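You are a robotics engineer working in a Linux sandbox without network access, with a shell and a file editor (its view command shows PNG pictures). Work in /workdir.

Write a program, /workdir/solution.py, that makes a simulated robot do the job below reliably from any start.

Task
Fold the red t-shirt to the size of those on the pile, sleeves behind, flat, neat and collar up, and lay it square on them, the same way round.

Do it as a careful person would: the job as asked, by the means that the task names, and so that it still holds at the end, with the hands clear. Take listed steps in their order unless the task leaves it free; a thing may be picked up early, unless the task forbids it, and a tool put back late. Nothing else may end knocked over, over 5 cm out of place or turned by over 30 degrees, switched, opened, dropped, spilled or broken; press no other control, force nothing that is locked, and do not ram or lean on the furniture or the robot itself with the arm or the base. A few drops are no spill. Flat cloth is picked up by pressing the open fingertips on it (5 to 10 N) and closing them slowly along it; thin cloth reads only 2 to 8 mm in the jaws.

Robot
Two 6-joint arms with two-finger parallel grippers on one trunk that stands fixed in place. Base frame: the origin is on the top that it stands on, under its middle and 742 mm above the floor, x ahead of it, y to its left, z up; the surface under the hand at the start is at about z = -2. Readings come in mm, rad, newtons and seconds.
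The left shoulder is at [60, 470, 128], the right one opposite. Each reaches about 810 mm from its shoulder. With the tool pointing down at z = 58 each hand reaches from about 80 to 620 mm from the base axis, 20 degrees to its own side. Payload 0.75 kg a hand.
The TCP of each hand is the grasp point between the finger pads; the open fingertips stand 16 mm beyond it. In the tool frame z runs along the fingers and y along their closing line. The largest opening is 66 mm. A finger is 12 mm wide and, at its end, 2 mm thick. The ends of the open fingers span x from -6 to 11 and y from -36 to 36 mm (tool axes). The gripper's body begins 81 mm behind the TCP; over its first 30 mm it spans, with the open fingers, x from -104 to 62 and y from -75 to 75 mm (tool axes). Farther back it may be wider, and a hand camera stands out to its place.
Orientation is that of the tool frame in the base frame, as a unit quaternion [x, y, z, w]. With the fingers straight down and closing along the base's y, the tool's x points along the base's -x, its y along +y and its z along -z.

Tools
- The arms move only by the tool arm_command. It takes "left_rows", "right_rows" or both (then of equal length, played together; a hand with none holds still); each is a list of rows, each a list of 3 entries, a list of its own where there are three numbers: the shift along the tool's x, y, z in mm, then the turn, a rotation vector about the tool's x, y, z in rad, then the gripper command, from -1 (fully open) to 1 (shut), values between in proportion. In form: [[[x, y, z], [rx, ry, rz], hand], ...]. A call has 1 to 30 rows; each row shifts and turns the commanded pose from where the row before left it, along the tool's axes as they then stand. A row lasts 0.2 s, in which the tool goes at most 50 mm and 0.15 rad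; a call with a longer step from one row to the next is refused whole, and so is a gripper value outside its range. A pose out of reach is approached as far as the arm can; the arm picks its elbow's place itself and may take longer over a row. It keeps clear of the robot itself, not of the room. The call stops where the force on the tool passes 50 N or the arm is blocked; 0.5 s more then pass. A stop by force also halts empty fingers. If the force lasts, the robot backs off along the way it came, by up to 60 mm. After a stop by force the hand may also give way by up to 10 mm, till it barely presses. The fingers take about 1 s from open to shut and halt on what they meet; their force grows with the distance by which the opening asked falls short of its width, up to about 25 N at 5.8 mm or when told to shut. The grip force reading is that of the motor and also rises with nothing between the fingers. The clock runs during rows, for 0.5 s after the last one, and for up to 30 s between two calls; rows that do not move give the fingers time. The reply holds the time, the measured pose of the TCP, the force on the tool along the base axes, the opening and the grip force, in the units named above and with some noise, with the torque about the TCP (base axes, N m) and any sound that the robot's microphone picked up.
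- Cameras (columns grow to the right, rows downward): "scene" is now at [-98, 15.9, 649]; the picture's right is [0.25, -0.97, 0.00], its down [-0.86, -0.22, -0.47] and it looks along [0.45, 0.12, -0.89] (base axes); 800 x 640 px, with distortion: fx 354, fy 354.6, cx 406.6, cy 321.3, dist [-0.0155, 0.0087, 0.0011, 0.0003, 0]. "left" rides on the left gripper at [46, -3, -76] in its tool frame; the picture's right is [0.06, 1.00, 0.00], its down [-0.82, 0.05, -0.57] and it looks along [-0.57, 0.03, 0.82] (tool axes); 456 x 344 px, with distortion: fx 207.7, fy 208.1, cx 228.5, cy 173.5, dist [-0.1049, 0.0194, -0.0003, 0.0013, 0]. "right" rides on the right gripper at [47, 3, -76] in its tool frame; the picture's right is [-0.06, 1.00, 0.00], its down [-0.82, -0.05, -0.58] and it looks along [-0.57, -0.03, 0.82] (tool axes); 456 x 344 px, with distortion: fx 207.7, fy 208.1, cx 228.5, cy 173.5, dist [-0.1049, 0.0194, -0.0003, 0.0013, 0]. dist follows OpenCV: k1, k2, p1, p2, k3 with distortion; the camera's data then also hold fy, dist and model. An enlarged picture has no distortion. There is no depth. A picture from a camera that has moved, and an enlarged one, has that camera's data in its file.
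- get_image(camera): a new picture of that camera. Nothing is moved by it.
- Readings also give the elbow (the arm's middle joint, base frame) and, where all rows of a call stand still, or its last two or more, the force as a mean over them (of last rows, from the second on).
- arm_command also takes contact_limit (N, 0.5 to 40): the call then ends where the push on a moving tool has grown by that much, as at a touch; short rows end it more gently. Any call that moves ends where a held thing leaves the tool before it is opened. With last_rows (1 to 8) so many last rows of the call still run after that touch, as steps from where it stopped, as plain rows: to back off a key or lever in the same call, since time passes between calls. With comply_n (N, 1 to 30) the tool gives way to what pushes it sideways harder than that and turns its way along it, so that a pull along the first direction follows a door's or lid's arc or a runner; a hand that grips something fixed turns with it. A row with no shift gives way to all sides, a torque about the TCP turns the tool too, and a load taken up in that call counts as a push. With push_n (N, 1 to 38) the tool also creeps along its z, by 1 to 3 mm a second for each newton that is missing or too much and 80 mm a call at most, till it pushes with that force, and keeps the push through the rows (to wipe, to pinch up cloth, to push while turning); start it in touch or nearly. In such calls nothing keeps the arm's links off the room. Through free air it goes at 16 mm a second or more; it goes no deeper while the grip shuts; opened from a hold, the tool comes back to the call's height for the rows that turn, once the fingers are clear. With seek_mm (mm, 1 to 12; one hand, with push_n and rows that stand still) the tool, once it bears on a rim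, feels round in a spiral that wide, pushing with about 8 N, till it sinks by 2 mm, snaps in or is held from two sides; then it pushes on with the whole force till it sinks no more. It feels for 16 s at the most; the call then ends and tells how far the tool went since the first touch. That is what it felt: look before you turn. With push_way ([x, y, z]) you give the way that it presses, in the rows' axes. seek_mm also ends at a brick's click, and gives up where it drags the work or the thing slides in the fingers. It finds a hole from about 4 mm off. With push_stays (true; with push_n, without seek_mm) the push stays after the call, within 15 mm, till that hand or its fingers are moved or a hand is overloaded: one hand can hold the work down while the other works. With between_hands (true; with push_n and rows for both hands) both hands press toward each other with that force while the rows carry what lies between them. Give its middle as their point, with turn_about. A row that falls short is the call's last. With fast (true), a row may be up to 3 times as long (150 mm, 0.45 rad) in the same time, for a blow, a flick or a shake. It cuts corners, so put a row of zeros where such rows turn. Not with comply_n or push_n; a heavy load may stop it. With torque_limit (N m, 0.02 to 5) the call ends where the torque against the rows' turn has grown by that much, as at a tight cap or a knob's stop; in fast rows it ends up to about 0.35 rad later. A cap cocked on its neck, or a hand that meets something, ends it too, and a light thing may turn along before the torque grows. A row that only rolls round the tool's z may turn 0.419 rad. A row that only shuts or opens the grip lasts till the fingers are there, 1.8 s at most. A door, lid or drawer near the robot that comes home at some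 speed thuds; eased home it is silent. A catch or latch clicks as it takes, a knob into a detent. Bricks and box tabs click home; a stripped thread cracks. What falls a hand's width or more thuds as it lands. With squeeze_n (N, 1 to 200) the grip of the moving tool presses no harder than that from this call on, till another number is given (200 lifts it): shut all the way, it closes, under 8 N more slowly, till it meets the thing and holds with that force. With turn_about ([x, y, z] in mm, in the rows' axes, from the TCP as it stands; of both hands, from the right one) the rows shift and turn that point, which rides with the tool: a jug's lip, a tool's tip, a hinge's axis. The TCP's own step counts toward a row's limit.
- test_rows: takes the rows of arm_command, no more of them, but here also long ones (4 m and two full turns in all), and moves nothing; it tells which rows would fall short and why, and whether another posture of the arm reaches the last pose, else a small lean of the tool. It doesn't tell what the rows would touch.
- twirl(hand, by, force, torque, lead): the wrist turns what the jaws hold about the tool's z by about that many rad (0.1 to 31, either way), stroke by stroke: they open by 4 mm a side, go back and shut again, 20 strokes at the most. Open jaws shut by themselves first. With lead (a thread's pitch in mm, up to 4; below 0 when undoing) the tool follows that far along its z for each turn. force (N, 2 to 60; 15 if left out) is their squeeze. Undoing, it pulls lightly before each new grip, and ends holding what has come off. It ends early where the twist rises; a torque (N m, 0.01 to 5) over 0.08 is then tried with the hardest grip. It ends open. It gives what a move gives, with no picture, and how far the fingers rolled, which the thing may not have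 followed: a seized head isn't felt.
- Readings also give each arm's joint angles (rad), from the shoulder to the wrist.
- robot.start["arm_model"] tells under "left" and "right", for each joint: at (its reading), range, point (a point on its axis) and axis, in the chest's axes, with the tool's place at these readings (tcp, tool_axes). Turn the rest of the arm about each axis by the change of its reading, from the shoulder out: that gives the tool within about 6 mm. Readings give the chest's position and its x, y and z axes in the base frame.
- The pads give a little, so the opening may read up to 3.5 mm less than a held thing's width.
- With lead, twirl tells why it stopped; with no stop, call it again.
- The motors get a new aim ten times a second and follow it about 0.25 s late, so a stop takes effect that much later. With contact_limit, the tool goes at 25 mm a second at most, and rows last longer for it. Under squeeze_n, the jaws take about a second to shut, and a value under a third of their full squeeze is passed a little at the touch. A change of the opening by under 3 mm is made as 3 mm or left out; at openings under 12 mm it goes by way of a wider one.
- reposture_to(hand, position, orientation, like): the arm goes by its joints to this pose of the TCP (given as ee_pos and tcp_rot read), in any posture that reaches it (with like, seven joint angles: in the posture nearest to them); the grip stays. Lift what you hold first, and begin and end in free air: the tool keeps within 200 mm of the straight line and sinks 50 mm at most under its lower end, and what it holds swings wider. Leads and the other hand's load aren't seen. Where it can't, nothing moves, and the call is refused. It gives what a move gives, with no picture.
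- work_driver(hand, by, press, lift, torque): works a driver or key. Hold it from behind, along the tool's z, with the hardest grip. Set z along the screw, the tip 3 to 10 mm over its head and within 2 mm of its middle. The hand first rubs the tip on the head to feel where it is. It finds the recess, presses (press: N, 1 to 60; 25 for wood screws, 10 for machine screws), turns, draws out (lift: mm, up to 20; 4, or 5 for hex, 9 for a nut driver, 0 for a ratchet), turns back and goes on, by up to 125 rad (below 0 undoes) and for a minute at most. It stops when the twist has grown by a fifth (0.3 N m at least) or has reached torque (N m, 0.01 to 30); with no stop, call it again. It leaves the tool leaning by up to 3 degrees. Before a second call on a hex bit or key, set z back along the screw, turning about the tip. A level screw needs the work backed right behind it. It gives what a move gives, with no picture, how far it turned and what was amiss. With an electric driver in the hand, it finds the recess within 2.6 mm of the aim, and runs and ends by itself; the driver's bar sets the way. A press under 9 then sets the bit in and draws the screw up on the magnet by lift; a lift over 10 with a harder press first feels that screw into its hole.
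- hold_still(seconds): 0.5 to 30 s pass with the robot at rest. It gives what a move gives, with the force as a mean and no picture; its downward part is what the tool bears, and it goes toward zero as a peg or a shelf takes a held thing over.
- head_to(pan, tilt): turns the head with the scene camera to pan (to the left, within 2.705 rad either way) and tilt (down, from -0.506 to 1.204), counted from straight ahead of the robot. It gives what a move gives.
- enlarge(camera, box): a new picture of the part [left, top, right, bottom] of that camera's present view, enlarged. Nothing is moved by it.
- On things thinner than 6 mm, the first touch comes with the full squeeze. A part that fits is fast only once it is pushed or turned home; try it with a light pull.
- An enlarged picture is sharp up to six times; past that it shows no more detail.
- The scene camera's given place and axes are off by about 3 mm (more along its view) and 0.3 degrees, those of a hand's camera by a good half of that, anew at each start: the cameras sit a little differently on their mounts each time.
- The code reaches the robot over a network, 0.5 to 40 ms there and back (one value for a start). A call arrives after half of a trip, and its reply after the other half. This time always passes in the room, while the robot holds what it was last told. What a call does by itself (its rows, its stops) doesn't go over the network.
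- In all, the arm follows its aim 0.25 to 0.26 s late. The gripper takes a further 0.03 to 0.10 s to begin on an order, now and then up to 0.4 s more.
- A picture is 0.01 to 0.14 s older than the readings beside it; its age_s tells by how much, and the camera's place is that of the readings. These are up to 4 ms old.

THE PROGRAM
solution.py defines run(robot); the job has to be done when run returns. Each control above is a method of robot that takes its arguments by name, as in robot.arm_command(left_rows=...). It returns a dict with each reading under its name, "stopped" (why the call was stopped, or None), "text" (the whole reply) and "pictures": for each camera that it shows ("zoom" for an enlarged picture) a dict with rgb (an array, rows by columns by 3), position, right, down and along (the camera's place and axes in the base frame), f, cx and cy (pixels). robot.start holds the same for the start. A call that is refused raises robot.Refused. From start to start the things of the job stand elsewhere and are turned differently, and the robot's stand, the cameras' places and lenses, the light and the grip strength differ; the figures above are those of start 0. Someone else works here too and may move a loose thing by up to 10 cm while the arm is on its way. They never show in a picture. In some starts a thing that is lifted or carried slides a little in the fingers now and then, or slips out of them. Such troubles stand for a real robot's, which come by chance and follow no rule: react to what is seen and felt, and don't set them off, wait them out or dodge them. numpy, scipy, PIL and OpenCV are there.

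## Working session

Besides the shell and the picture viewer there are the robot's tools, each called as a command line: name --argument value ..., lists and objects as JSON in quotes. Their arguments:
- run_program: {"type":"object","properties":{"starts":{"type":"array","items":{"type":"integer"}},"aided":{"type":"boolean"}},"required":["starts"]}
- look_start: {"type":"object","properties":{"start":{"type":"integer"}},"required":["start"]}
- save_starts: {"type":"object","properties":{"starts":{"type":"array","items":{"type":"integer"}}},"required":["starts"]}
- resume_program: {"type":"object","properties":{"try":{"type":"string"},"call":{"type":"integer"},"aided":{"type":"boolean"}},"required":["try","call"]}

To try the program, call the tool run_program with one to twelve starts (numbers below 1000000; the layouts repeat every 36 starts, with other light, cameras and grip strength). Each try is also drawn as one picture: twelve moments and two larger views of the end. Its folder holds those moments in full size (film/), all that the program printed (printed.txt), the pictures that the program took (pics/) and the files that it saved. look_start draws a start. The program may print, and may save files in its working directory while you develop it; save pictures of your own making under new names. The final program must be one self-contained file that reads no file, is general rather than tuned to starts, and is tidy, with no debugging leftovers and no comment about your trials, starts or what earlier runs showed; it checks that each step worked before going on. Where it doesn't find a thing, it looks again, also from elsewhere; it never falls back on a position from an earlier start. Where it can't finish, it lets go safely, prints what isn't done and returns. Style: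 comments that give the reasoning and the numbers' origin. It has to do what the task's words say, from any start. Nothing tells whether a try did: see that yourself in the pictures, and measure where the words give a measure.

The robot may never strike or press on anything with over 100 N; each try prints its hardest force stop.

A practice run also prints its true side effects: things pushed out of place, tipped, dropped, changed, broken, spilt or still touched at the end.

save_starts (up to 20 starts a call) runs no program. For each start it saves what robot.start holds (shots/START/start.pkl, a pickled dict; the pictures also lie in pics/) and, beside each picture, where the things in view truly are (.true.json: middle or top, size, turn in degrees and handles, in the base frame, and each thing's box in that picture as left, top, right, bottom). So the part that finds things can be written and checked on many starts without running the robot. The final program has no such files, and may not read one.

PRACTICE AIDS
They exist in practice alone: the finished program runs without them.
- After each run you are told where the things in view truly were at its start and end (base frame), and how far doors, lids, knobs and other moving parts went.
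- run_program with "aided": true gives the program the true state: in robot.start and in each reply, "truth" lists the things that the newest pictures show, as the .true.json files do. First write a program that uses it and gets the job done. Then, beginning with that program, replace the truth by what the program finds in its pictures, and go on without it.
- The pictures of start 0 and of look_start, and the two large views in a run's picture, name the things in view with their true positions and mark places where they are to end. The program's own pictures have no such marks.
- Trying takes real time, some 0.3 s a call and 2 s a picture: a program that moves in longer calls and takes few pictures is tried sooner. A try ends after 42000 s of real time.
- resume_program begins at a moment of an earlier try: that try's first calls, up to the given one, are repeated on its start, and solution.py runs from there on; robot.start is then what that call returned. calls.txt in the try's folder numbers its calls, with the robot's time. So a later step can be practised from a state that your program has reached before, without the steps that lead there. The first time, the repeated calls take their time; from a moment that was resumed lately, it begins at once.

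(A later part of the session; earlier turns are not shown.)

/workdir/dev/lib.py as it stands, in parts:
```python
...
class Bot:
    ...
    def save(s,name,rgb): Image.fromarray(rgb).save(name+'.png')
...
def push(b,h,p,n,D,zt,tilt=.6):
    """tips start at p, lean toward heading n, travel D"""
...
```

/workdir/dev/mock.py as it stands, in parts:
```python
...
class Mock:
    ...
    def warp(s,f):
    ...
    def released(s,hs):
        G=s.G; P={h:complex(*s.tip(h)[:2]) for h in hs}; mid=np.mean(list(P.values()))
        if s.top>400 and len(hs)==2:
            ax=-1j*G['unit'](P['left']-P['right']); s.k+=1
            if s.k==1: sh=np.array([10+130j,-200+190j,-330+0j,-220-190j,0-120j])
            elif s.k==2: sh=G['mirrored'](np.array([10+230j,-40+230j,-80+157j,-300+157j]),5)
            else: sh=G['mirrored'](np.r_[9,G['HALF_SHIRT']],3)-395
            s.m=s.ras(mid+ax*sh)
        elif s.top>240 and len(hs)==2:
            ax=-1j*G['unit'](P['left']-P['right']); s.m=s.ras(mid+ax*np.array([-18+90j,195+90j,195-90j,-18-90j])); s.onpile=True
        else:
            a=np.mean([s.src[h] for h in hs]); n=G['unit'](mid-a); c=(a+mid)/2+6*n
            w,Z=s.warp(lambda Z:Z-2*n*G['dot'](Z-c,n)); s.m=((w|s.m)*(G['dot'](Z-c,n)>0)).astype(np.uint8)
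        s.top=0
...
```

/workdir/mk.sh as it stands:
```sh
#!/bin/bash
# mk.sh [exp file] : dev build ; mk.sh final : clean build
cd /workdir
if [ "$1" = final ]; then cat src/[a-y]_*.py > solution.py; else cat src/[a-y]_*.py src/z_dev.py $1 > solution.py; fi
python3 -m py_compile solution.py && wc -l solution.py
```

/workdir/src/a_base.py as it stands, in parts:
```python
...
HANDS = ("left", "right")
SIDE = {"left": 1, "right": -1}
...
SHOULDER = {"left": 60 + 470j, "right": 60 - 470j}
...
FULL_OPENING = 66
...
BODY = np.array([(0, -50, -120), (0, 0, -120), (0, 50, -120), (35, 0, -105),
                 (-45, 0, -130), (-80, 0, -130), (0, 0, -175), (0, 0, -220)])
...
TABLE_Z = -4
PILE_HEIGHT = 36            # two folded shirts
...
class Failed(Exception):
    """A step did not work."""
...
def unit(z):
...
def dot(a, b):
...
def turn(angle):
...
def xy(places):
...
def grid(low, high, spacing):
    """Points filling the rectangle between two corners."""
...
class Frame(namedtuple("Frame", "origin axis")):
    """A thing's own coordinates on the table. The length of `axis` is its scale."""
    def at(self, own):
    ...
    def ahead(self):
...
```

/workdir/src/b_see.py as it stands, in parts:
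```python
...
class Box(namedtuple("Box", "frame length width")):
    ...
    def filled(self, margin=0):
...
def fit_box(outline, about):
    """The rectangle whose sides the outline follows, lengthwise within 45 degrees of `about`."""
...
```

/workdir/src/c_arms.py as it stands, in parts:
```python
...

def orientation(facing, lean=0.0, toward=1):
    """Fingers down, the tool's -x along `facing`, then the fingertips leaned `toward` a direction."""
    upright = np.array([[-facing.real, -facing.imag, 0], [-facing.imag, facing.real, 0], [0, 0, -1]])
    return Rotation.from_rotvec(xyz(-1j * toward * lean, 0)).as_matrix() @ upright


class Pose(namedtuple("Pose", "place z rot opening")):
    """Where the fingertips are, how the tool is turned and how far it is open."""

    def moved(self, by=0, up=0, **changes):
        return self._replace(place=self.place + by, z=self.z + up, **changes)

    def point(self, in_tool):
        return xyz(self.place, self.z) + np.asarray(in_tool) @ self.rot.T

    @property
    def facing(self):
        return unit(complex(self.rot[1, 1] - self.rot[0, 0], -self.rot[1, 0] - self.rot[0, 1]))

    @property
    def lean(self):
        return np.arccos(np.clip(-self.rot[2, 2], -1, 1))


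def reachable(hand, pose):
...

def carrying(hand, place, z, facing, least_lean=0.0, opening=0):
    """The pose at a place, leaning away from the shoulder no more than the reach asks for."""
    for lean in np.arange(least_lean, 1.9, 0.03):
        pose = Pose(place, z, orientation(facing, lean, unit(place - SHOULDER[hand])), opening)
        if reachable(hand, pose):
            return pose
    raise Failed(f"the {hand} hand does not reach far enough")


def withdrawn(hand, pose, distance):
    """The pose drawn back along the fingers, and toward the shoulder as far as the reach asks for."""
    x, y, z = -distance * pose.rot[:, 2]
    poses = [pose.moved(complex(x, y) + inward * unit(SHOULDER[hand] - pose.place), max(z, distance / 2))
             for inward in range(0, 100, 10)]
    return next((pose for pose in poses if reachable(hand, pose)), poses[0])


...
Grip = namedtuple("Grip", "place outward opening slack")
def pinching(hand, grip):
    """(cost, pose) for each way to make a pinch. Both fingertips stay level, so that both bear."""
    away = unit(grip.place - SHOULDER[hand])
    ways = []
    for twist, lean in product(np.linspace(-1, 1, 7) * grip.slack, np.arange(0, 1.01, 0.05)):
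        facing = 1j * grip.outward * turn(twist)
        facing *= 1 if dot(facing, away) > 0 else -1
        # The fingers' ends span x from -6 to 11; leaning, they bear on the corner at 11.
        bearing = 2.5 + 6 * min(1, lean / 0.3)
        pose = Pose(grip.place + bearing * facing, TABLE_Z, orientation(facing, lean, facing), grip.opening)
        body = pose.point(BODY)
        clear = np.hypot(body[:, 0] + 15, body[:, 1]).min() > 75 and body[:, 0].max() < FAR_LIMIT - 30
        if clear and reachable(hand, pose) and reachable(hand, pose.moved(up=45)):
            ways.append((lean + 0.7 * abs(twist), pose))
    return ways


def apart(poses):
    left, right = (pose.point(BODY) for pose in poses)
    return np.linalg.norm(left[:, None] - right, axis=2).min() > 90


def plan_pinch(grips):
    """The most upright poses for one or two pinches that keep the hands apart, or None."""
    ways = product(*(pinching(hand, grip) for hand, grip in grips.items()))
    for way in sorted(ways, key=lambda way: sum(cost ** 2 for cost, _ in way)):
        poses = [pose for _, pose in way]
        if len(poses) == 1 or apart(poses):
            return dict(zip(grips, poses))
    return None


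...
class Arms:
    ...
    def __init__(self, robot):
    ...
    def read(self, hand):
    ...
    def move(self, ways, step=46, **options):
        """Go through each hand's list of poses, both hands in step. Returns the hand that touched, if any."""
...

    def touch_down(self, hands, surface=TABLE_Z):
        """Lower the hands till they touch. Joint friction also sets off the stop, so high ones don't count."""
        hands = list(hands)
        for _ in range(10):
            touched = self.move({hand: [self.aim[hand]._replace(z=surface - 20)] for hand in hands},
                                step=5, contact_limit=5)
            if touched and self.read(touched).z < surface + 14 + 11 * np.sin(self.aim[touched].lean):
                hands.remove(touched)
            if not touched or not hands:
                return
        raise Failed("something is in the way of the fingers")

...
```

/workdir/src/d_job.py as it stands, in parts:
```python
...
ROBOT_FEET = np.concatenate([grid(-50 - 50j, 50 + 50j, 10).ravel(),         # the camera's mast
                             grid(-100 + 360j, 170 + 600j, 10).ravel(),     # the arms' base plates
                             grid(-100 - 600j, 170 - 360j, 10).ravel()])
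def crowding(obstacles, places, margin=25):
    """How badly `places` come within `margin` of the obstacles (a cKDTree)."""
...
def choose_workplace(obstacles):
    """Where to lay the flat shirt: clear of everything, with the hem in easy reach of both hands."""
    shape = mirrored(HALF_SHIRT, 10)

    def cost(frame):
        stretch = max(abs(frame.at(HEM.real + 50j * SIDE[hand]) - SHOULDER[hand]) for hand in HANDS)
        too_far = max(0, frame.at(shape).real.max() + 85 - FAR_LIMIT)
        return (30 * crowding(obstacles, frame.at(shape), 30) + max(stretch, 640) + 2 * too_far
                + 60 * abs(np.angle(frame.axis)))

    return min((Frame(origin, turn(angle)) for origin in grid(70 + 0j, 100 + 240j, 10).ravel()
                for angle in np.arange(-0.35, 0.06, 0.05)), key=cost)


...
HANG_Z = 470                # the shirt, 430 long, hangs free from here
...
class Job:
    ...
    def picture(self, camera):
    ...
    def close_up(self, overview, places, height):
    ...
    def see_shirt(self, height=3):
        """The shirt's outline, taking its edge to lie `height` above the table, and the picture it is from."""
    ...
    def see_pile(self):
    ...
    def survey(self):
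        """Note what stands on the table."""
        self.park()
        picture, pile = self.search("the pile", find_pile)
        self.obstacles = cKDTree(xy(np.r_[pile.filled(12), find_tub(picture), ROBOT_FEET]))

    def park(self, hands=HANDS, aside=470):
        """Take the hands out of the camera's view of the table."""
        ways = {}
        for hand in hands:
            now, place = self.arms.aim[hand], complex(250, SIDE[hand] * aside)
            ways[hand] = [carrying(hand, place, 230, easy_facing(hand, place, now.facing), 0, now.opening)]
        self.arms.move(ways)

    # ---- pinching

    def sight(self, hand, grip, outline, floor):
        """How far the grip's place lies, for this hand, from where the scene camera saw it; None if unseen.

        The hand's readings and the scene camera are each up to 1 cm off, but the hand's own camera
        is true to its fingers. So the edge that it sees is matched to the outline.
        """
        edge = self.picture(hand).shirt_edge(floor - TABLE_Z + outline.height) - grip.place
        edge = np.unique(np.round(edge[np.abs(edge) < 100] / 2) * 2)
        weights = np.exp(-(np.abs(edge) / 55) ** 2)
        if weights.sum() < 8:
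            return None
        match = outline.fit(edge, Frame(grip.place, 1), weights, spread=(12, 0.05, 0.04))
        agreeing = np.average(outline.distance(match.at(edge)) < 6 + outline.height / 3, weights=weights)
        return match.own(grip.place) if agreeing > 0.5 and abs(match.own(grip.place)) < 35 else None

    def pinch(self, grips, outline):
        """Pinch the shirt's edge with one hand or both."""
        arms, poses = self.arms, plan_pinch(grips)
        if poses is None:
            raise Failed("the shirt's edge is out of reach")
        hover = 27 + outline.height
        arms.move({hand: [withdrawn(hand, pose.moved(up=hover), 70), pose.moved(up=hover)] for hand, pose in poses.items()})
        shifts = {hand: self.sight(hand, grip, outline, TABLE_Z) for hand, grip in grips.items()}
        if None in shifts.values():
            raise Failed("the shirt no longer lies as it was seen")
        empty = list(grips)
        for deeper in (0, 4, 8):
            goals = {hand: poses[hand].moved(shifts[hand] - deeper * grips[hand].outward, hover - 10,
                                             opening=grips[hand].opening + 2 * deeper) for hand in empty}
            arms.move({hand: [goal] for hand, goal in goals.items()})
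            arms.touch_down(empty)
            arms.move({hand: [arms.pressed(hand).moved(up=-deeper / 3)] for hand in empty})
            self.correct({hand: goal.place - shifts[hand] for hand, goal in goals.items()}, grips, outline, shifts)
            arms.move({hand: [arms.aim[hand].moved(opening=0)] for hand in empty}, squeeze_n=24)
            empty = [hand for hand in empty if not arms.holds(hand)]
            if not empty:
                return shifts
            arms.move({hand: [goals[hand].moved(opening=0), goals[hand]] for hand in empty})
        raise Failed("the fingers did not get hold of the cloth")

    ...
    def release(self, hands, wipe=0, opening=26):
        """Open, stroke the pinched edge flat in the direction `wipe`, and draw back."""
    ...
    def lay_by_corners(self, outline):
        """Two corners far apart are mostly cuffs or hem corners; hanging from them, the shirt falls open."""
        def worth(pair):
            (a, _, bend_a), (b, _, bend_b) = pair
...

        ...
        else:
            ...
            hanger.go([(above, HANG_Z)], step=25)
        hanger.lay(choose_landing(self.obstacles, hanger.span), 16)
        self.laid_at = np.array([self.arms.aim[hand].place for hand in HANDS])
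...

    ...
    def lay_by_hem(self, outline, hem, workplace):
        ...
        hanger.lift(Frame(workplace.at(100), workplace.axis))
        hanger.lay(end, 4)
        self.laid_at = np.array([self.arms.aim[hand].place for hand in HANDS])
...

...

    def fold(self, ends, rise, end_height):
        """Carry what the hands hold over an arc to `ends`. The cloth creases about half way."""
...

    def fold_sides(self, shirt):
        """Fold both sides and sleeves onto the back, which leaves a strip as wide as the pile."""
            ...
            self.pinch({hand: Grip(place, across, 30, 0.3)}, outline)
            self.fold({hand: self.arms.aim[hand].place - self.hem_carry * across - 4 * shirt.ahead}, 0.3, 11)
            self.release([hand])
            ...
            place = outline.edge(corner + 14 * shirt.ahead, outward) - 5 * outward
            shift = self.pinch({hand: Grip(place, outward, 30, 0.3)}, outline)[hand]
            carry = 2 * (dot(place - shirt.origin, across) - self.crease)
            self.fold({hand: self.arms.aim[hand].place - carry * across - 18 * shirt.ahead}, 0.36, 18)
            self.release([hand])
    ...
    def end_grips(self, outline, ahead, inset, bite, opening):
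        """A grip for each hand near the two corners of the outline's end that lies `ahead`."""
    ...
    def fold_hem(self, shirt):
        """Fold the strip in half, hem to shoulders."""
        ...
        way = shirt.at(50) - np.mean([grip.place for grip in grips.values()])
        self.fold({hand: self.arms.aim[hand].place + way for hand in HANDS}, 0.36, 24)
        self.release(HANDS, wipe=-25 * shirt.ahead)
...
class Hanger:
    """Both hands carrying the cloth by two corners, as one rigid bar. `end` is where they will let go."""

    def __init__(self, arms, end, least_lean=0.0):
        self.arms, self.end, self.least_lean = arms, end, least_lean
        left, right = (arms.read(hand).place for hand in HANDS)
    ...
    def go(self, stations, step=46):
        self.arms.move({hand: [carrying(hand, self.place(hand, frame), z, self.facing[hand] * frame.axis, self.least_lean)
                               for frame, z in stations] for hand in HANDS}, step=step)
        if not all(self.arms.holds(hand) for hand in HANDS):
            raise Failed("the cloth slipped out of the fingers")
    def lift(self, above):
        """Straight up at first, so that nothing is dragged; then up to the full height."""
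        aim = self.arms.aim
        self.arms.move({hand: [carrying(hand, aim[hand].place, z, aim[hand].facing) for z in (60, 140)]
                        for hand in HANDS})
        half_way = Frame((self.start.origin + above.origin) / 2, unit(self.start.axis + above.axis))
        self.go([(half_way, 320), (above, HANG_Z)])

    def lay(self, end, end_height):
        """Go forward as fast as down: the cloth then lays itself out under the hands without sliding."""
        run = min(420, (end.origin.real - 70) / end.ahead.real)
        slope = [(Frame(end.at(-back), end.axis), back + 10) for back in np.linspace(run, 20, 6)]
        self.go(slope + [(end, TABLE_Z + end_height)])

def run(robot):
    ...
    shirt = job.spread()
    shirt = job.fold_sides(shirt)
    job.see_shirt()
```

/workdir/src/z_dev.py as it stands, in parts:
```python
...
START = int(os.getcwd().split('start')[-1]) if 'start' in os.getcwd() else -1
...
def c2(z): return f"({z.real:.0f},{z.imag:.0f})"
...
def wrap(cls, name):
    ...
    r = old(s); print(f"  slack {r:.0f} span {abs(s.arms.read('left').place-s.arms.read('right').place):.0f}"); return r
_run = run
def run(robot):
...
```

View /workdir/v/m.png

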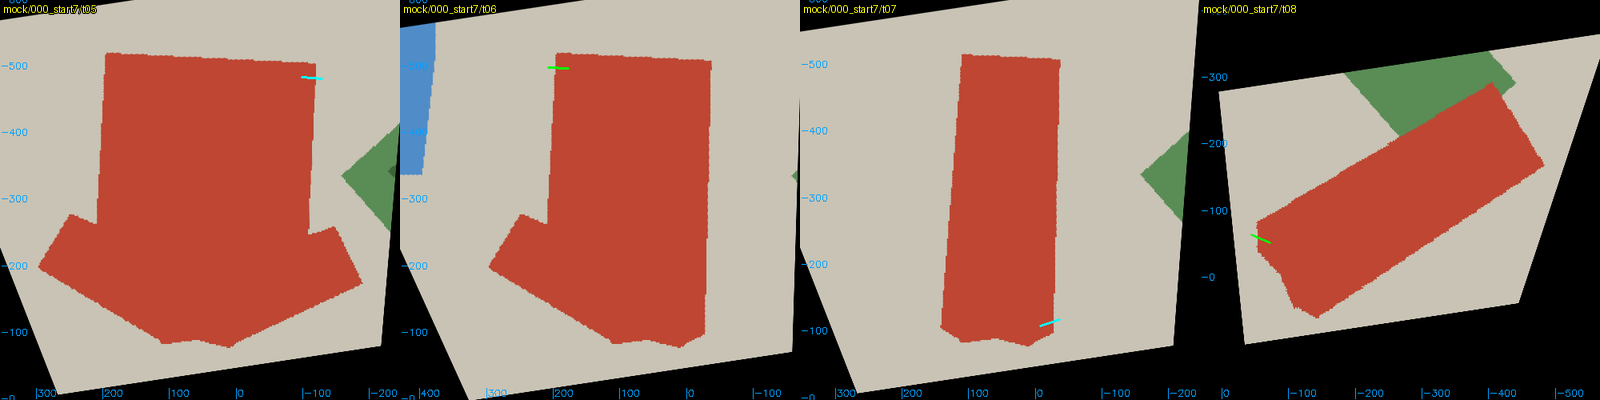

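```bash
cd /workdir && python3 - <<'E'
s=open('/workdir/dev/mock.py').read()
s=s.replace("w,Z=s.warp(lambda Z:Z-2*n*G['dot'](Z-c,n)); s.m=((w|s.m)*(G['dot'](Z-c,n)>0)).astype(np.uint8)",
 "w,Z=s.warp(lambda Z:Z); s.m=(s.m*((G['dot'](Z-c,n)>0)|(abs(G['dot'](Z-c,1j*n))>190))).astype(np.uint8)")
open('/workdir/dev/mock.py','w').write(s)

s=open('/workdir/src/c_arms.py').read()
s=s.replace('''    def touch_down(self''','''    def approach(self, poses):
        """Bring the empty hands to poses over the table, from above, rolling the wrists the way they can go."""
        ways = {}
        for hand, goal in poses.items():
            now, above = self.aim[hand], withdrawn(hand, goal, 75)
            roll = np.mean([np.angle(pose.facing / (pose.place - SHOULDER[hand])) for pose in (now, above)])
            place = (now.place + above.place) / 2
            facing = unit(place - SHOULDER[hand]) * turn(roll)
            ways[hand] = [carrying(hand, place, max(now.z, above.z), facing, 0, goal.opening), above, goal]
        self.move(ways)

    def touch_down(self''')
open('/workdir/src/c_arms.py','w').write(s)

s=open('/workdir/src/d_job.py').read()
s=s.replace("arms.move({hand: [withdrawn(hand, pose.moved(up=hover), 70), pose.moved(up=hover)] for hand, pose in poses.items()})","arms.approach({hand: pose.moved(up=hover) for hand, pose in poses.items()})")
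s=s.replace('''        return (30 * crowding(obstacles, frame.at(shape), 30) + max(stretch, 640) + 2 * too_far
                + 60 * abs(np.angle(frame.axis)))
''','''        return (30 * crowding(obstacles, frame.at(shape), 30) + max(stretch, 640) + 2 * too_far
                + 60 * abs(np.angle(frame.axis)))
''').replace("grid(70 + 0j, 100 + 240j, 10)","grid(70 + 110j, 100 + 240j, 10)")
s=s.replace('''        run = min(420, (end.origin.real - 70) / end.ahead.real)
''','''        run = next(back for back in range(420, 0, -10) if end.at(-back).real > 55
                   and abs(self.place("left", end) - back * end.axis - SHOULDER["left"]) > 150)
''')
s=s.replace('''        self.park()
        return shirt


def share_out''','''        self.park()
        return shirt

    # ---- putting it on the pile

    def stack(self, shirt):
        """Turn the packet over onto the pile. A pile beyond the left hand's reach is slid nearer and back."""
        home = pile = self.see_pile()
        outline, _ = self.see_shirt(16)
        for _ in range(4):
            if in_reach(pile, PILE_REACH + 15):
                break
            self.shove(pile, way_nearer(pile, outline))
            pile = self.see_pile()
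        self.turn_onto(pile, shirt)
        top = self.see_top(pile)
        goal = top.frame.origin + home.frame.origin - pile.frame.origin
        for _ in range(4):
            if abs(goal - top.frame.origin) < 25:
                break
            self.shove(top, goal - top.frame.origin)
            top = self.see_top(top)

    def see_top(self, below):
        return fit_box(self.see_shirt(PILE_HEIGHT + 16)[0], below.frame.axis)

    def turn_onto(self, pile, shirt):
        """Hang the packet from its fold, set its collar down at the pile's collar and lay it over backward."""
        outline, _ = self.see_shirt(16)
        shifts = self.pinch(self.end_grips(outline, shirt.ahead, 24, 12, 46), outline)
        frame = Frame(pile.frame.origin + np.mean(list(shifts.values())), pile.frame.axis)
        first, last = pile.length / 2 - 12, 22 - pile.length / 2
        hanger = Hanger(self.arms, Frame(frame.at(last), frame.axis), 0.55)
        hanger.span += 4
        start, top = hanger.start, TABLE_Z + PILE_HEIGHT
        hanger.go([(Frame(start.at(-back), start.axis), z) for back, z in ((27, 95), (90, 215), (90, 290))], step=35)
        hanger.go([(Frame(frame.at(first), frame.axis), top + 250)], step=35)
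        self.over_pile(hanger)
        parts = np.linspace(0, 1, 7)
        along = first + (last - first) * (parts + np.sin(parts * np.pi / 2)) / 2
        height = top + 18 + 182 * (1 - parts + np.cos(parts * np.pi / 2)) / 2
        hanger.go([(Frame(frame.at(u), frame.axis), z) for u, z in zip(along, height)], step=25)
        self.release(HANDS, opening=36)
        self.park()

    def over_pile(self, hanger):
        pass

    def shove(self, box, way):
        """Slide the pile by `way`: the right hand's open fingertips push its foot, in line with its middle."""
        inward = max((1, -1, 1j, -1j), key=lambda side: dot(side * box.frame.axis, way))
        gap, half = 32, (box.length if inward.real else box.width) / 2
        inward *= box.frame.axis
        slant = unit(way) / dot(unit(way), inward)
        start = box.frame.origin - (half + gap) * slant
        way += (gap + 10) * slant       # the soft pile gives by about 1 cm before it slides
        roll = max(abs(np.angle(inward / (place - SHOULDER["right"]))) for place in (start, start + way))
        # Leaning, only the tips touch: they stay clear of the upper shirts.
        pose = Pose(start, TABLE_Z + 30, orientation(inward if roll < 2.6 else -inward, 0.55, inward), FULL_OPENING)
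        self.arms.approach({"right": pose})
        self.arms.touch_down(["right"])
        low = self.arms.aim["right"]._replace(z=max(self.arms.read("right").z, TABLE_Z) + 6)
        self.arms.move({"right": [low, low.moved(way), low.moved(way - 25 * inward, 10), low.moved(way - 40 * inward, 150)]},
                       step=[20, 20, 30, 46])
        self.park(["right"], 600)


PILE_REACH = 735            # from the left shoulder, with the hand leaning by 45 degrees


def in_reach(pile, reach):
    return abs(pile.frame.at(pile.length / 2 - 12 + 65j) - SHOULDER["left"]) < reach


def way_nearer(pile, packet):
    """The shortest slide, about square to one of its sides, that brings the pile into both hands' reach."""
    obstacles = cKDTree(xy(np.r_[packet.points, ROBOT_FEET]))
    ways = [(length * (1 + angle ** 2 + 0.3 * abs(side.real)), length * side * pile.frame.axis * turn(angle))
            for length in range(30, 500, 10) for side in (1, -1, 1j, -1j) for angle in np.linspace(-0.6, 0.6, 9)]
    for _, way in sorted(ways, key=lambda way: way[0]):
        moved = pile._replace(frame=Frame(pile.frame.origin + way, pile.frame.axis))
        if in_reach(moved, PILE_REACH - 15) and not crowding(obstacles, moved.filled(), 35):
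            return way
    raise Failed("there is no room to slide the pile nearer")


def share_out''')
s=s.replace('''    shirt = job.fold_sides(shirt)
    job.see_shirt()
''','''    shirt = job.fold_sides(shirt)
    shirt = job.fold_hem(shirt)
    job.stack(shirt)
''')
open('/workdir/src/d_job.py','w').write(s)
s=open('/workdir/src/z_dev.py').read()
s=s.replace("_run = run",'''@wrap(Job, 'over_pile')
def _(old, s, hanger):
    m = np.mean([s.arms.aim[h].place for h in HANDS]); s.close_up(s.picture('scene'), m + np.array([190j, -190j, 190j, -190j]), np.array([320, 320, 0, 0])); Image.fromarray(D['raw']['rgb']).save(f"t{D['n']:02d}_hang.png")
@wrap(Job, 'see_pile')
def _(old, s):
    b = old(s); print('PILE', c2(b.frame.origin), f'{np.degrees(np.angle(b.frame.axis)):.0f} {b.length:.0f}x{b.width:.0f}', [(t['name'][7:12], t['centre']) for t in D['truth'] if 'folded' in t['name']]); return b
@wrap(Job, 'see_top')
def _(old, s, below):
    b = old(s, below); print('TOP', c2(b.frame.origin), f'{np.degrees(np.angle(b.frame.axis)):.0f} {b.length:.0f}x{b.width:.0f}', [(t['name'][7:12], t['centre']) for t in D['truth'] if 'folded' in t['name']]); return b
_run = run''')
open('/workdir/src/z_dev.py','w').write(s)
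E
sed -i "s/|PINCH|/|PINCH|PILE|TOP|/" dev/mock.py
./mk.sh; (python3 dev/mock.py $(seq 0 17) > /tmp/a.txt 2>&1 &  python3 dev/mock.py $(seq 18 35) > /tmp/b.txt 2>&1; wait); cat /tmp/a.txt /tmp/b.txt | cut -c1-120 | awk '/hands near/{n++; m=(m==""||$4<m)?$4:m; next} /sim time/{print $0, n?"near x" n " min " m:""; n=0; m=""; next} {print}' | grep -v -E '^ +(File|~|\^|try|def w|return)' | head -120
```

```text
1075 solution.py
0 sim time 184 
1 sim time 174 near x13 min 49.0
Traceback (most recent call last):
Failed: the right hand does not reach far enough
2 sim time 145 near x10 min 54.0
Traceback (most recent call last):
Failed: the left hand does not reach far enough
3 sim time 176 
Traceback (most recent call last):
Failed: the right hand does not reach far enough
4 sim time 201 near x11 min 53.0
5 sim time 211 near x12 min 43.0
6 sim time 173 near x12 min 43.0
Traceback (most recent call last):
Failed: the right hand does not reach far enough
7 sim time 182 near x11 min 53.0
8 sim time 204 near x12 min 44.0
9 sim time 187 near x12 min 43.0
MOCK unreachable left [181. 381. 459.] [-0.8 -0.5  1.1  0.1  2.2 -0.4]
MOCK unreachable left [147. 359. 453.] [-1.1 -0.5  1.1  0.1  2.3 -0.7]
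MOCK unreachable left [112. 337. 447.] [-1.3 -0.5  1.1  0.1  2.3 -1.1]
MOCK unreachable left [ 78. 315. 441.] [-1.5 -0.5  1.2  0.1  2.2 -1.3]
10 sim time 184 near x14 min 42.0
MOCK unreachable left [147. 329. 453.] [-1.2 -0.4  1.1  0.1  2.2 -0.8]
MOCK unreachable left [112. 307. 447.] [-1.4 -0.4  1.1  0.1  2.2 -1.1]
MOCK unreachable left [ 78. 285. 441.] [-1.6 -0.4  1.1  0.1  2.2 -1.4]
11 sim time 173 near x11 min 54.0
Traceback (most recent call last):
Failed: the right hand does not reach far enough
12 sim time 183 near x11 min 53.0
13 sim time 204 near x11 min 49.0
MOCK unreachable right [369. -69. 130.] None
MOCK unreachable right [379. -36. 110.] None
MOCK unreachable right [388.  -2.  90.] None
MOCK unreachable right [384. -21.  58.] None
MOCK unreachable right [379. -40.  26.] None
MOCK unreachable right [379. -40.  21.] None
MOCK unreachable right [379. -40.  16.] None
MOCK unreachable right [379. -40.  11.] None
MOCK unreachable right [379. -40.   6.] None
MOCK unreachable right [379. -40.   1.] None
MOCK unreachable right [379. -40.  -4.] None
MOCK unreachable right [379. -40.  -9.] None
MOCK unreachable right [379. -40.   4.] None
MOCK unreachable right [377. -60.   4.] None
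MOCK unreachable right [375. -79.   4.] None
14 sim time 147 near x12 min 43.0
Traceback (most recent call last):
Failed: the left hand does not reach far enough
15 sim time 172 
Traceback (most recent call last):
Failed: the right hand does not reach far enough
16 sim time 183 near x11 min 48.0
17 sim time 205 near x10 min 54.0
18 sim time 171 near x12 min 43.0
Traceback (most recent call last):
Failed: the right hand does not reach far enough
19 sim time 201 near x11 min 53.0
20 sim time 218 near x11 min 53.0
21 sim time 144 near x12 min 44.0
Traceback (most recent call last):
Failed: the left hand does not reach far enough
22 sim time 173 
Traceback (most recent call last):
Failed: the right hand does not reach far enough
23 sim time 173 near x11 min 49.0
Traceback (most recent call last):
```

```bash
cd /workdir && python3 - <<'E'
s=open('/workdir/src/c_arms.py').read()
a=s.index('def orientation('); b=s.index('class Pose(')
s=s[:a]+'''def orientation(facing, lean=0j):
    """Fingers down, the tool's -x along `facing`; then the fingertips lean toward `lean`, by its length."""
    upright = np.array([[-facing.real, -facing.imag, 0], [-facing.imag, facing.real, 0], [0, 0, -1]])
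    return Rotation.from_rotvec([lean.imag, -lean.real, 0]).as_matrix() @ upright


'''+s[b:]
a=s.index('def carrying('); b=s.index('def withdrawn(')
s=s[:a]+'''def carrying(hand, place, z, facing, opening=0, lean=0j):
    """The pose at a place; it leans farther away from the shoulder only if the reach asks for that."""
    away = unit(place - SHOULDER[hand])
    for more in np.arange(0, 1.7 - abs(lean), 0.05):
        pose = Pose(place, z, orientation(facing, lean + more * away), opening)
        if reachable(hand, pose):
            return pose
    if abs(lean) > 0.05:
        return carrying(hand, place, z, facing, opening, 0.6 * lean)
    raise Failed(f"the {hand} hand does not reach far enough")


def apart(poses):
    left, right = (pose.point(BODY) for pose in poses)
    return np.linalg.norm(left[:, None] - right, axis=2).min() > 90


def carrying_both(places, z, facings):
    """Poses for the left and the right hand side by side, their bodies leaning apart as far as they must."""
    inward = unit(places[1] - places[0])
    for lean in np.arange(0, 1.3, 0.1):
        poses = [carrying(hand, place, z, facing, 0, lean * inward * SIDE[hand])
                 for hand, place, facing in zip(HANDS, places, facings)]
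        if apart(poses):
            return poses
    raise Failed("the hands would meet")


'''+s[b:]
s=s.replace('''def apart(poses):
    left, right = (pose.point(BODY) for pose in poses)
    return np.linalg.norm(left[:, None] - right, axis=2).min() > 90


def plan_pinch''','def plan_pinch')
s=s.replace("orientation(facing, lean, facing)","orientation(facing, lean * facing)").replace("facing, 0, goal.opening)","facing, goal.opening)")
s=s.replace('''            ways[hand] = [carrying(hand, place, max(now.z, above.z), facing, goal.opening), above, goal]''','''            ways[hand] = [carrying(hand, place, max(now.z, above.z), facing, goal.opening), above, goal]''')
open('/workdir/src/c_arms.py','w').write(s)

s=open('/workdir/src/d_job.py').read()
s=s.replace("now.facing), 0, now.opening)","now.facing), now.opening)")
a=s.index('    def fold(self'); b=s.index('    def fold_sides(')
s=s[:a]+'''    def fold(self, hands, way, rise, end_height):
        """Carry what the hands hold over an arc by `way`. The cloth creases about half way."""
        starts = [self.arms.aim[hand] for hand in hands]
        facings, poses = [start.facing for start in starts], []
        for angle in np.linspace(0, np.pi, 8)[1:]:
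            part = (1 - np.cos(angle)) / 2
            places = [self.arms.read(hand).place + part * way for hand in hands]
            # Flatter than a half circle, so that the flap never pulls on the part that is to stay.
            z = TABLE_Z + rise * abs(way) * np.sin(angle) + 10 + part * (end_height - 10)
            poses.append(carrying_both(places, z, facings) if len(hands) == 2
                         else [carrying(hands[0], places[0], z, facings[0])])
        self.arms.move(dict(zip(hands, zip(*poses))), step=30)

'''+s[b:]
s=s.replace("self.fold({hand: self.arms.aim[hand].place - self.hem_carry * across - 4 * shirt.ahead}, 0.3, 11)","self.fold([hand], -self.hem_carry * across - 4 * shirt.ahead, 0.3, 11)")
s=s.replace("self.fold({hand: self.arms.aim[hand].place - carry * across - 18 * shirt.ahead}, 0.36, 18)","self.fold([hand], -carry * across - 18 * shirt.ahead, 0.36, 18)")
s=s.replace("shift = self.pinch({hand: Grip(place, outward, 30, 0.3)}, outline)[hand]","self.pinch({hand: Grip(place, outward, 30, 0.3)}, outline)")
s=s.replace("self.fold({hand: self.arms.aim[hand].place + way for hand in HANDS}, 0.36, 24)","self.fold(HANDS, way, 0.36, 24)")
s=s.replace("frame.axis), 0.55)","frame.axis))")
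s=s.replace('''    def __init__(self, arms, end, least_lean=0.0):
        self.arms, self.end, self.least_lean = arms, end, least_lean''','''    def __init__(self, arms, end):
        self.arms, self.end = arms, end''')
a=s.index('        self.arms.move({hand: [carrying(hand, self.place(hand, frame)'); b=s.index('        if not all(self.arms.holds')
s=s[:a]+'''        poses = [carrying_both([self.place(hand, frame) for hand in HANDS], z,
                               [self.facing[hand] * frame.axis for hand in HANDS]) for frame, z in stations]
        self.arms.move(dict(zip(HANDS, zip(*poses))), step=step)
'''+s[b:]
a=s.index('        aim = self.arms.aim\n        self.arms.move({hand: [carrying(hand, aim[hand].place, z'); b=s.index('        half_way =')
s=s[:a]+'''        places, facings = zip(*((self.arms.read(hand).place, self.arms.aim[hand].facing) for hand in HANDS))
        self.arms.move({hand: [pose] for hand, pose in zip(HANDS, carrying_both(places, 130, facings))})
'''+s[b:]
s=s.replace("def lay(self, end, end_height):","def lay(self, end, length, end_height):").replace("range(420, 0, -10)","range(length, 0, -10)")
s=s.replace("hanger.span), 16)","hanger.span), 350, 16)").replace("hanger.lay(end, 4)","hanger.lay(end, 420, 4)")
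s=s.replace('''        self.go(slope + [(end, TABLE_Z + end_height)])''','''        self.go([(slope[0][0], HANG_Z - 35)] + slope[1:] + [(end, TABLE_Z + end_height)])''')
a=s.index('        roll = max(abs(np.angle(inward'); b=s.index('PILE_REACH = ')
s=s[:a]+'''        # The hand that can go more of the way does it; the rest is left for the next push.
        hand, (pose, part) = max(((hand, pushing(hand, start, way, inward)) for hand in HANDS[::-1]),
                                 key=lambda choice: choice[1][1])
        if not part:
            raise Failed("the pile is out of reach")
        self.arms.approach({hand: pose})
        self.arms.touch_down([hand])
        low = self.arms.aim[hand]._replace(z=max(self.arms.read(hand).z, TABLE_Z) + 6)
        end = low.moved(part * way)
        self.arms.move({hand: [low, end, end.moved(-25 * inward, 10), withdrawn(hand, end.moved(-25 * inward), 140)]},
                       step=[20, 20, 30, 46])
        self.park([hand], 600)


def pushing(hand, start, way, inward):
    """The pose from which a hand pushes, and the part of the way that it can go.

    It leans, so that only its tips touch, at the foot of the pile and clear of the upper shirts.
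    """
    roll = max(abs(np.angle(inward / (place - SHOULDER[hand]))) for place in (start, start + way))
    pose = Pose(start, TABLE_Z + 30, orientation(inward if roll < 2.6 else -inward, 0.55 * inward), FULL_OPENING)
    parts = np.linspace(0, 1, 11)
    within = np.cumprod([reachable(hand, pose.moved(part * way)) for part in parts])
    return pose, (parts * within).max()


'''+s[b:]
s=s.replace("the right hand's open fingertips","open fingertips")
open('/workdir/src/d_job.py','w').write(s)
E
cat > dev/mockall.sh <<'E'
cd /workdir; (python3 dev/mock.py $(seq 0 17) > /tmp/a.txt 2>&1 &  python3 dev/mock.py $(seq 18 35) > /tmp/b.txt 2>&1; wait); cat /tmp/a.txt /tmp/b.txt | cut -c1-120 | awk '/hands near/{n++; m=(m==""||$4<m)?$4:m; next} /MOCK unreach/{if(u++>0)next} /sim time/{if(n)print "  near x" n " min " m; print; n=0; m=""; u=0; next} {print}' | grep -v -E '^ +(File|~|\^|try|def w|return)' | awk '/sim time/{printf "%s:%s ",$1,$4;next}{print "\n" $0}' | grep -v '^$' | head -100
E
./mk.sh; time bash dev/mockall.sh
```

```text
1102 solution.py
0:184 1:182 2:184 3:184 4:211 5:158 
Traceback (most recent call last):
Failed: the pile is out of reach
6:182 7:182 8:203 9:187 
MOCK unreachable left [146. 345. 449.] [-1.1 -0.5  1.2  0.1  2.2 -0.8]
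10:183 11:182 12:182 13:236 14:186 15:181 16:183 17:204 18:183 19:155 
Traceback (most recent call last):
Failed: the pile is out of reach
20:217 21:182 22:182 23:181 24:219 
MOCK unreachable right [ 311. -429.  164.] [ 0.1 -0.1  1.9  0.1  1.7  3.1]
25:199 26:213 27:219 
MOCK unreachable right [ 336. -422.  164.] [0.1 0.  1.8 0.1 1.7 3.1]
28:204 29:181 30:203 31:231 32:184 33:208 34:156 
Traceback (most recent call last):
Failed: the pile is out of reach
35:203 
real	2m21.774s
user	4m22.361s
sys	0m13.770s
```

```bash
cd /workdir && python3 - <<'E'
s=open('/workdir/src/d_job.py').read()
a=s.index('        inward = max((1, -1, 1j, -1j)'); b=s.index('PILE_REACH = ')
s=s[:a]+'''        hand, pose, way, part = plan_push(box, way)
        if not part:
            raise Failed("the pile is out of reach")
        self.arms.approach({hand: pose})
        self.arms.touch_down([hand])
        low = self.arms.aim[hand]._replace(z=max(self.arms.read(hand).z, TABLE_Z) + 6)
        back = low.moved(part * way - 25 * unit(way), 10)
        self.arms.move({hand: [low, low.moved(part * way), back, withdrawn(hand, back, 140)]}, step=[20, 20, 30, 46])
        self.park([hand], 600)


def plan_push(box, way):
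    """(hand, first pose, the fingertips' way, the part of it in reach) for sliding a box by `way`.

    The hand leans, so that only its tips touch, at the foot of the pile and clear of the upper shirts.
    """
    side = max((1, -1, 1j, -1j), key=lambda side: dot(side * box.frame.axis, way))
    inward, gap = side * box.frame.axis, 32
    slant = unit(way) / dot(unit(way), inward)
    start = box.frame.origin - ((box.length if side.real else box.width) / 2 + gap) * slant
    way += (gap + 10) * slant       # the soft pile gives by about 1 cm before it slides
    parts, plans = np.linspace(0, 1, 11), []
    for lean, hand in product((0.55, 0.3), HANDS[::-1]):
        roll = np.abs(np.angle(inward / (start + parts * way - 120 * inward - SHOULDER[hand]))).max()
        pose = Pose(start, TABLE_Z + 30, orientation(inward if roll < 2.5 else -inward, lean * inward), FULL_OPENING)
        within = np.cumprod([reachable(hand, pose.moved(part * way)) for part in parts])
        plans.append((hand, pose, way, (parts * within).max()))
    return max(plans, key=lambda plan: plan[3])


'''+s[b:]
s=s.replace('''        if in_reach(moved, PILE_REACH - 15) and not crowding(obstacles, moved.filled(), 35):
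''','''        if (in_reach(moved, PILE_REACH - 15) and not crowding(obstacles, moved.filled(), 35)
                and plan_push(pile, way)[3] == 1):
''')
open('/workdir/src/d_job.py','w').write(s)
E
mkdir -p exp; cat > exp/e1.py <<'E'
Job.hem_carry = [135, 155, 180][START % 3]
E
./mk.sh exp/e1.py; python3 dev/mock.py 5 19 34 25 28 13 31| cut -c1-150; grep -h -E "PILE|TOP" /tmp/mock/000_start{5,19,34,13,31}/log.txt
```

```text
1102 solution.py
5 sim time 214
19 sim time 199
34 sim time 202
25 sim time 200
28 sim time 202
13 sim time 214
31 sim time 221
PILE (449,-407) -41 216x178 []
PILE (190,-182) -41 217x179 []
TOP (201,-183) -41 216x183 []
TOP (469,-413) -41 215x183 []
PILE (224,-261) -28 218x182 []
PILE (227,-190) -28 217x180 []
TOP (237,-190) -28 216x183 []
TOP (237,-271) -28 216x183 []
PILE (205,-271) -25 213x178 []
PILE (194,-205) -25 213x178 []
TOP (207,-206) -25 217x184 []
TOP (223,-286) -25 217x183 []
PILE (338,-337) -14 214x179 []
PILE (354,-164) -14 214x179 []
TOP (367,-164) -14 218x183 []
TOP (363,-197) -14 218x183 []
TOP (347,-342) -14 218x183 []
PILE (338,-535) -28 215x179 []
PILE (298,-155) -28 215x179 []
TOP (310,-156) -28 217x184 []
TOP (314,-192) -28 217x184 []
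TOP (350,-554) -28 216x184 []
```

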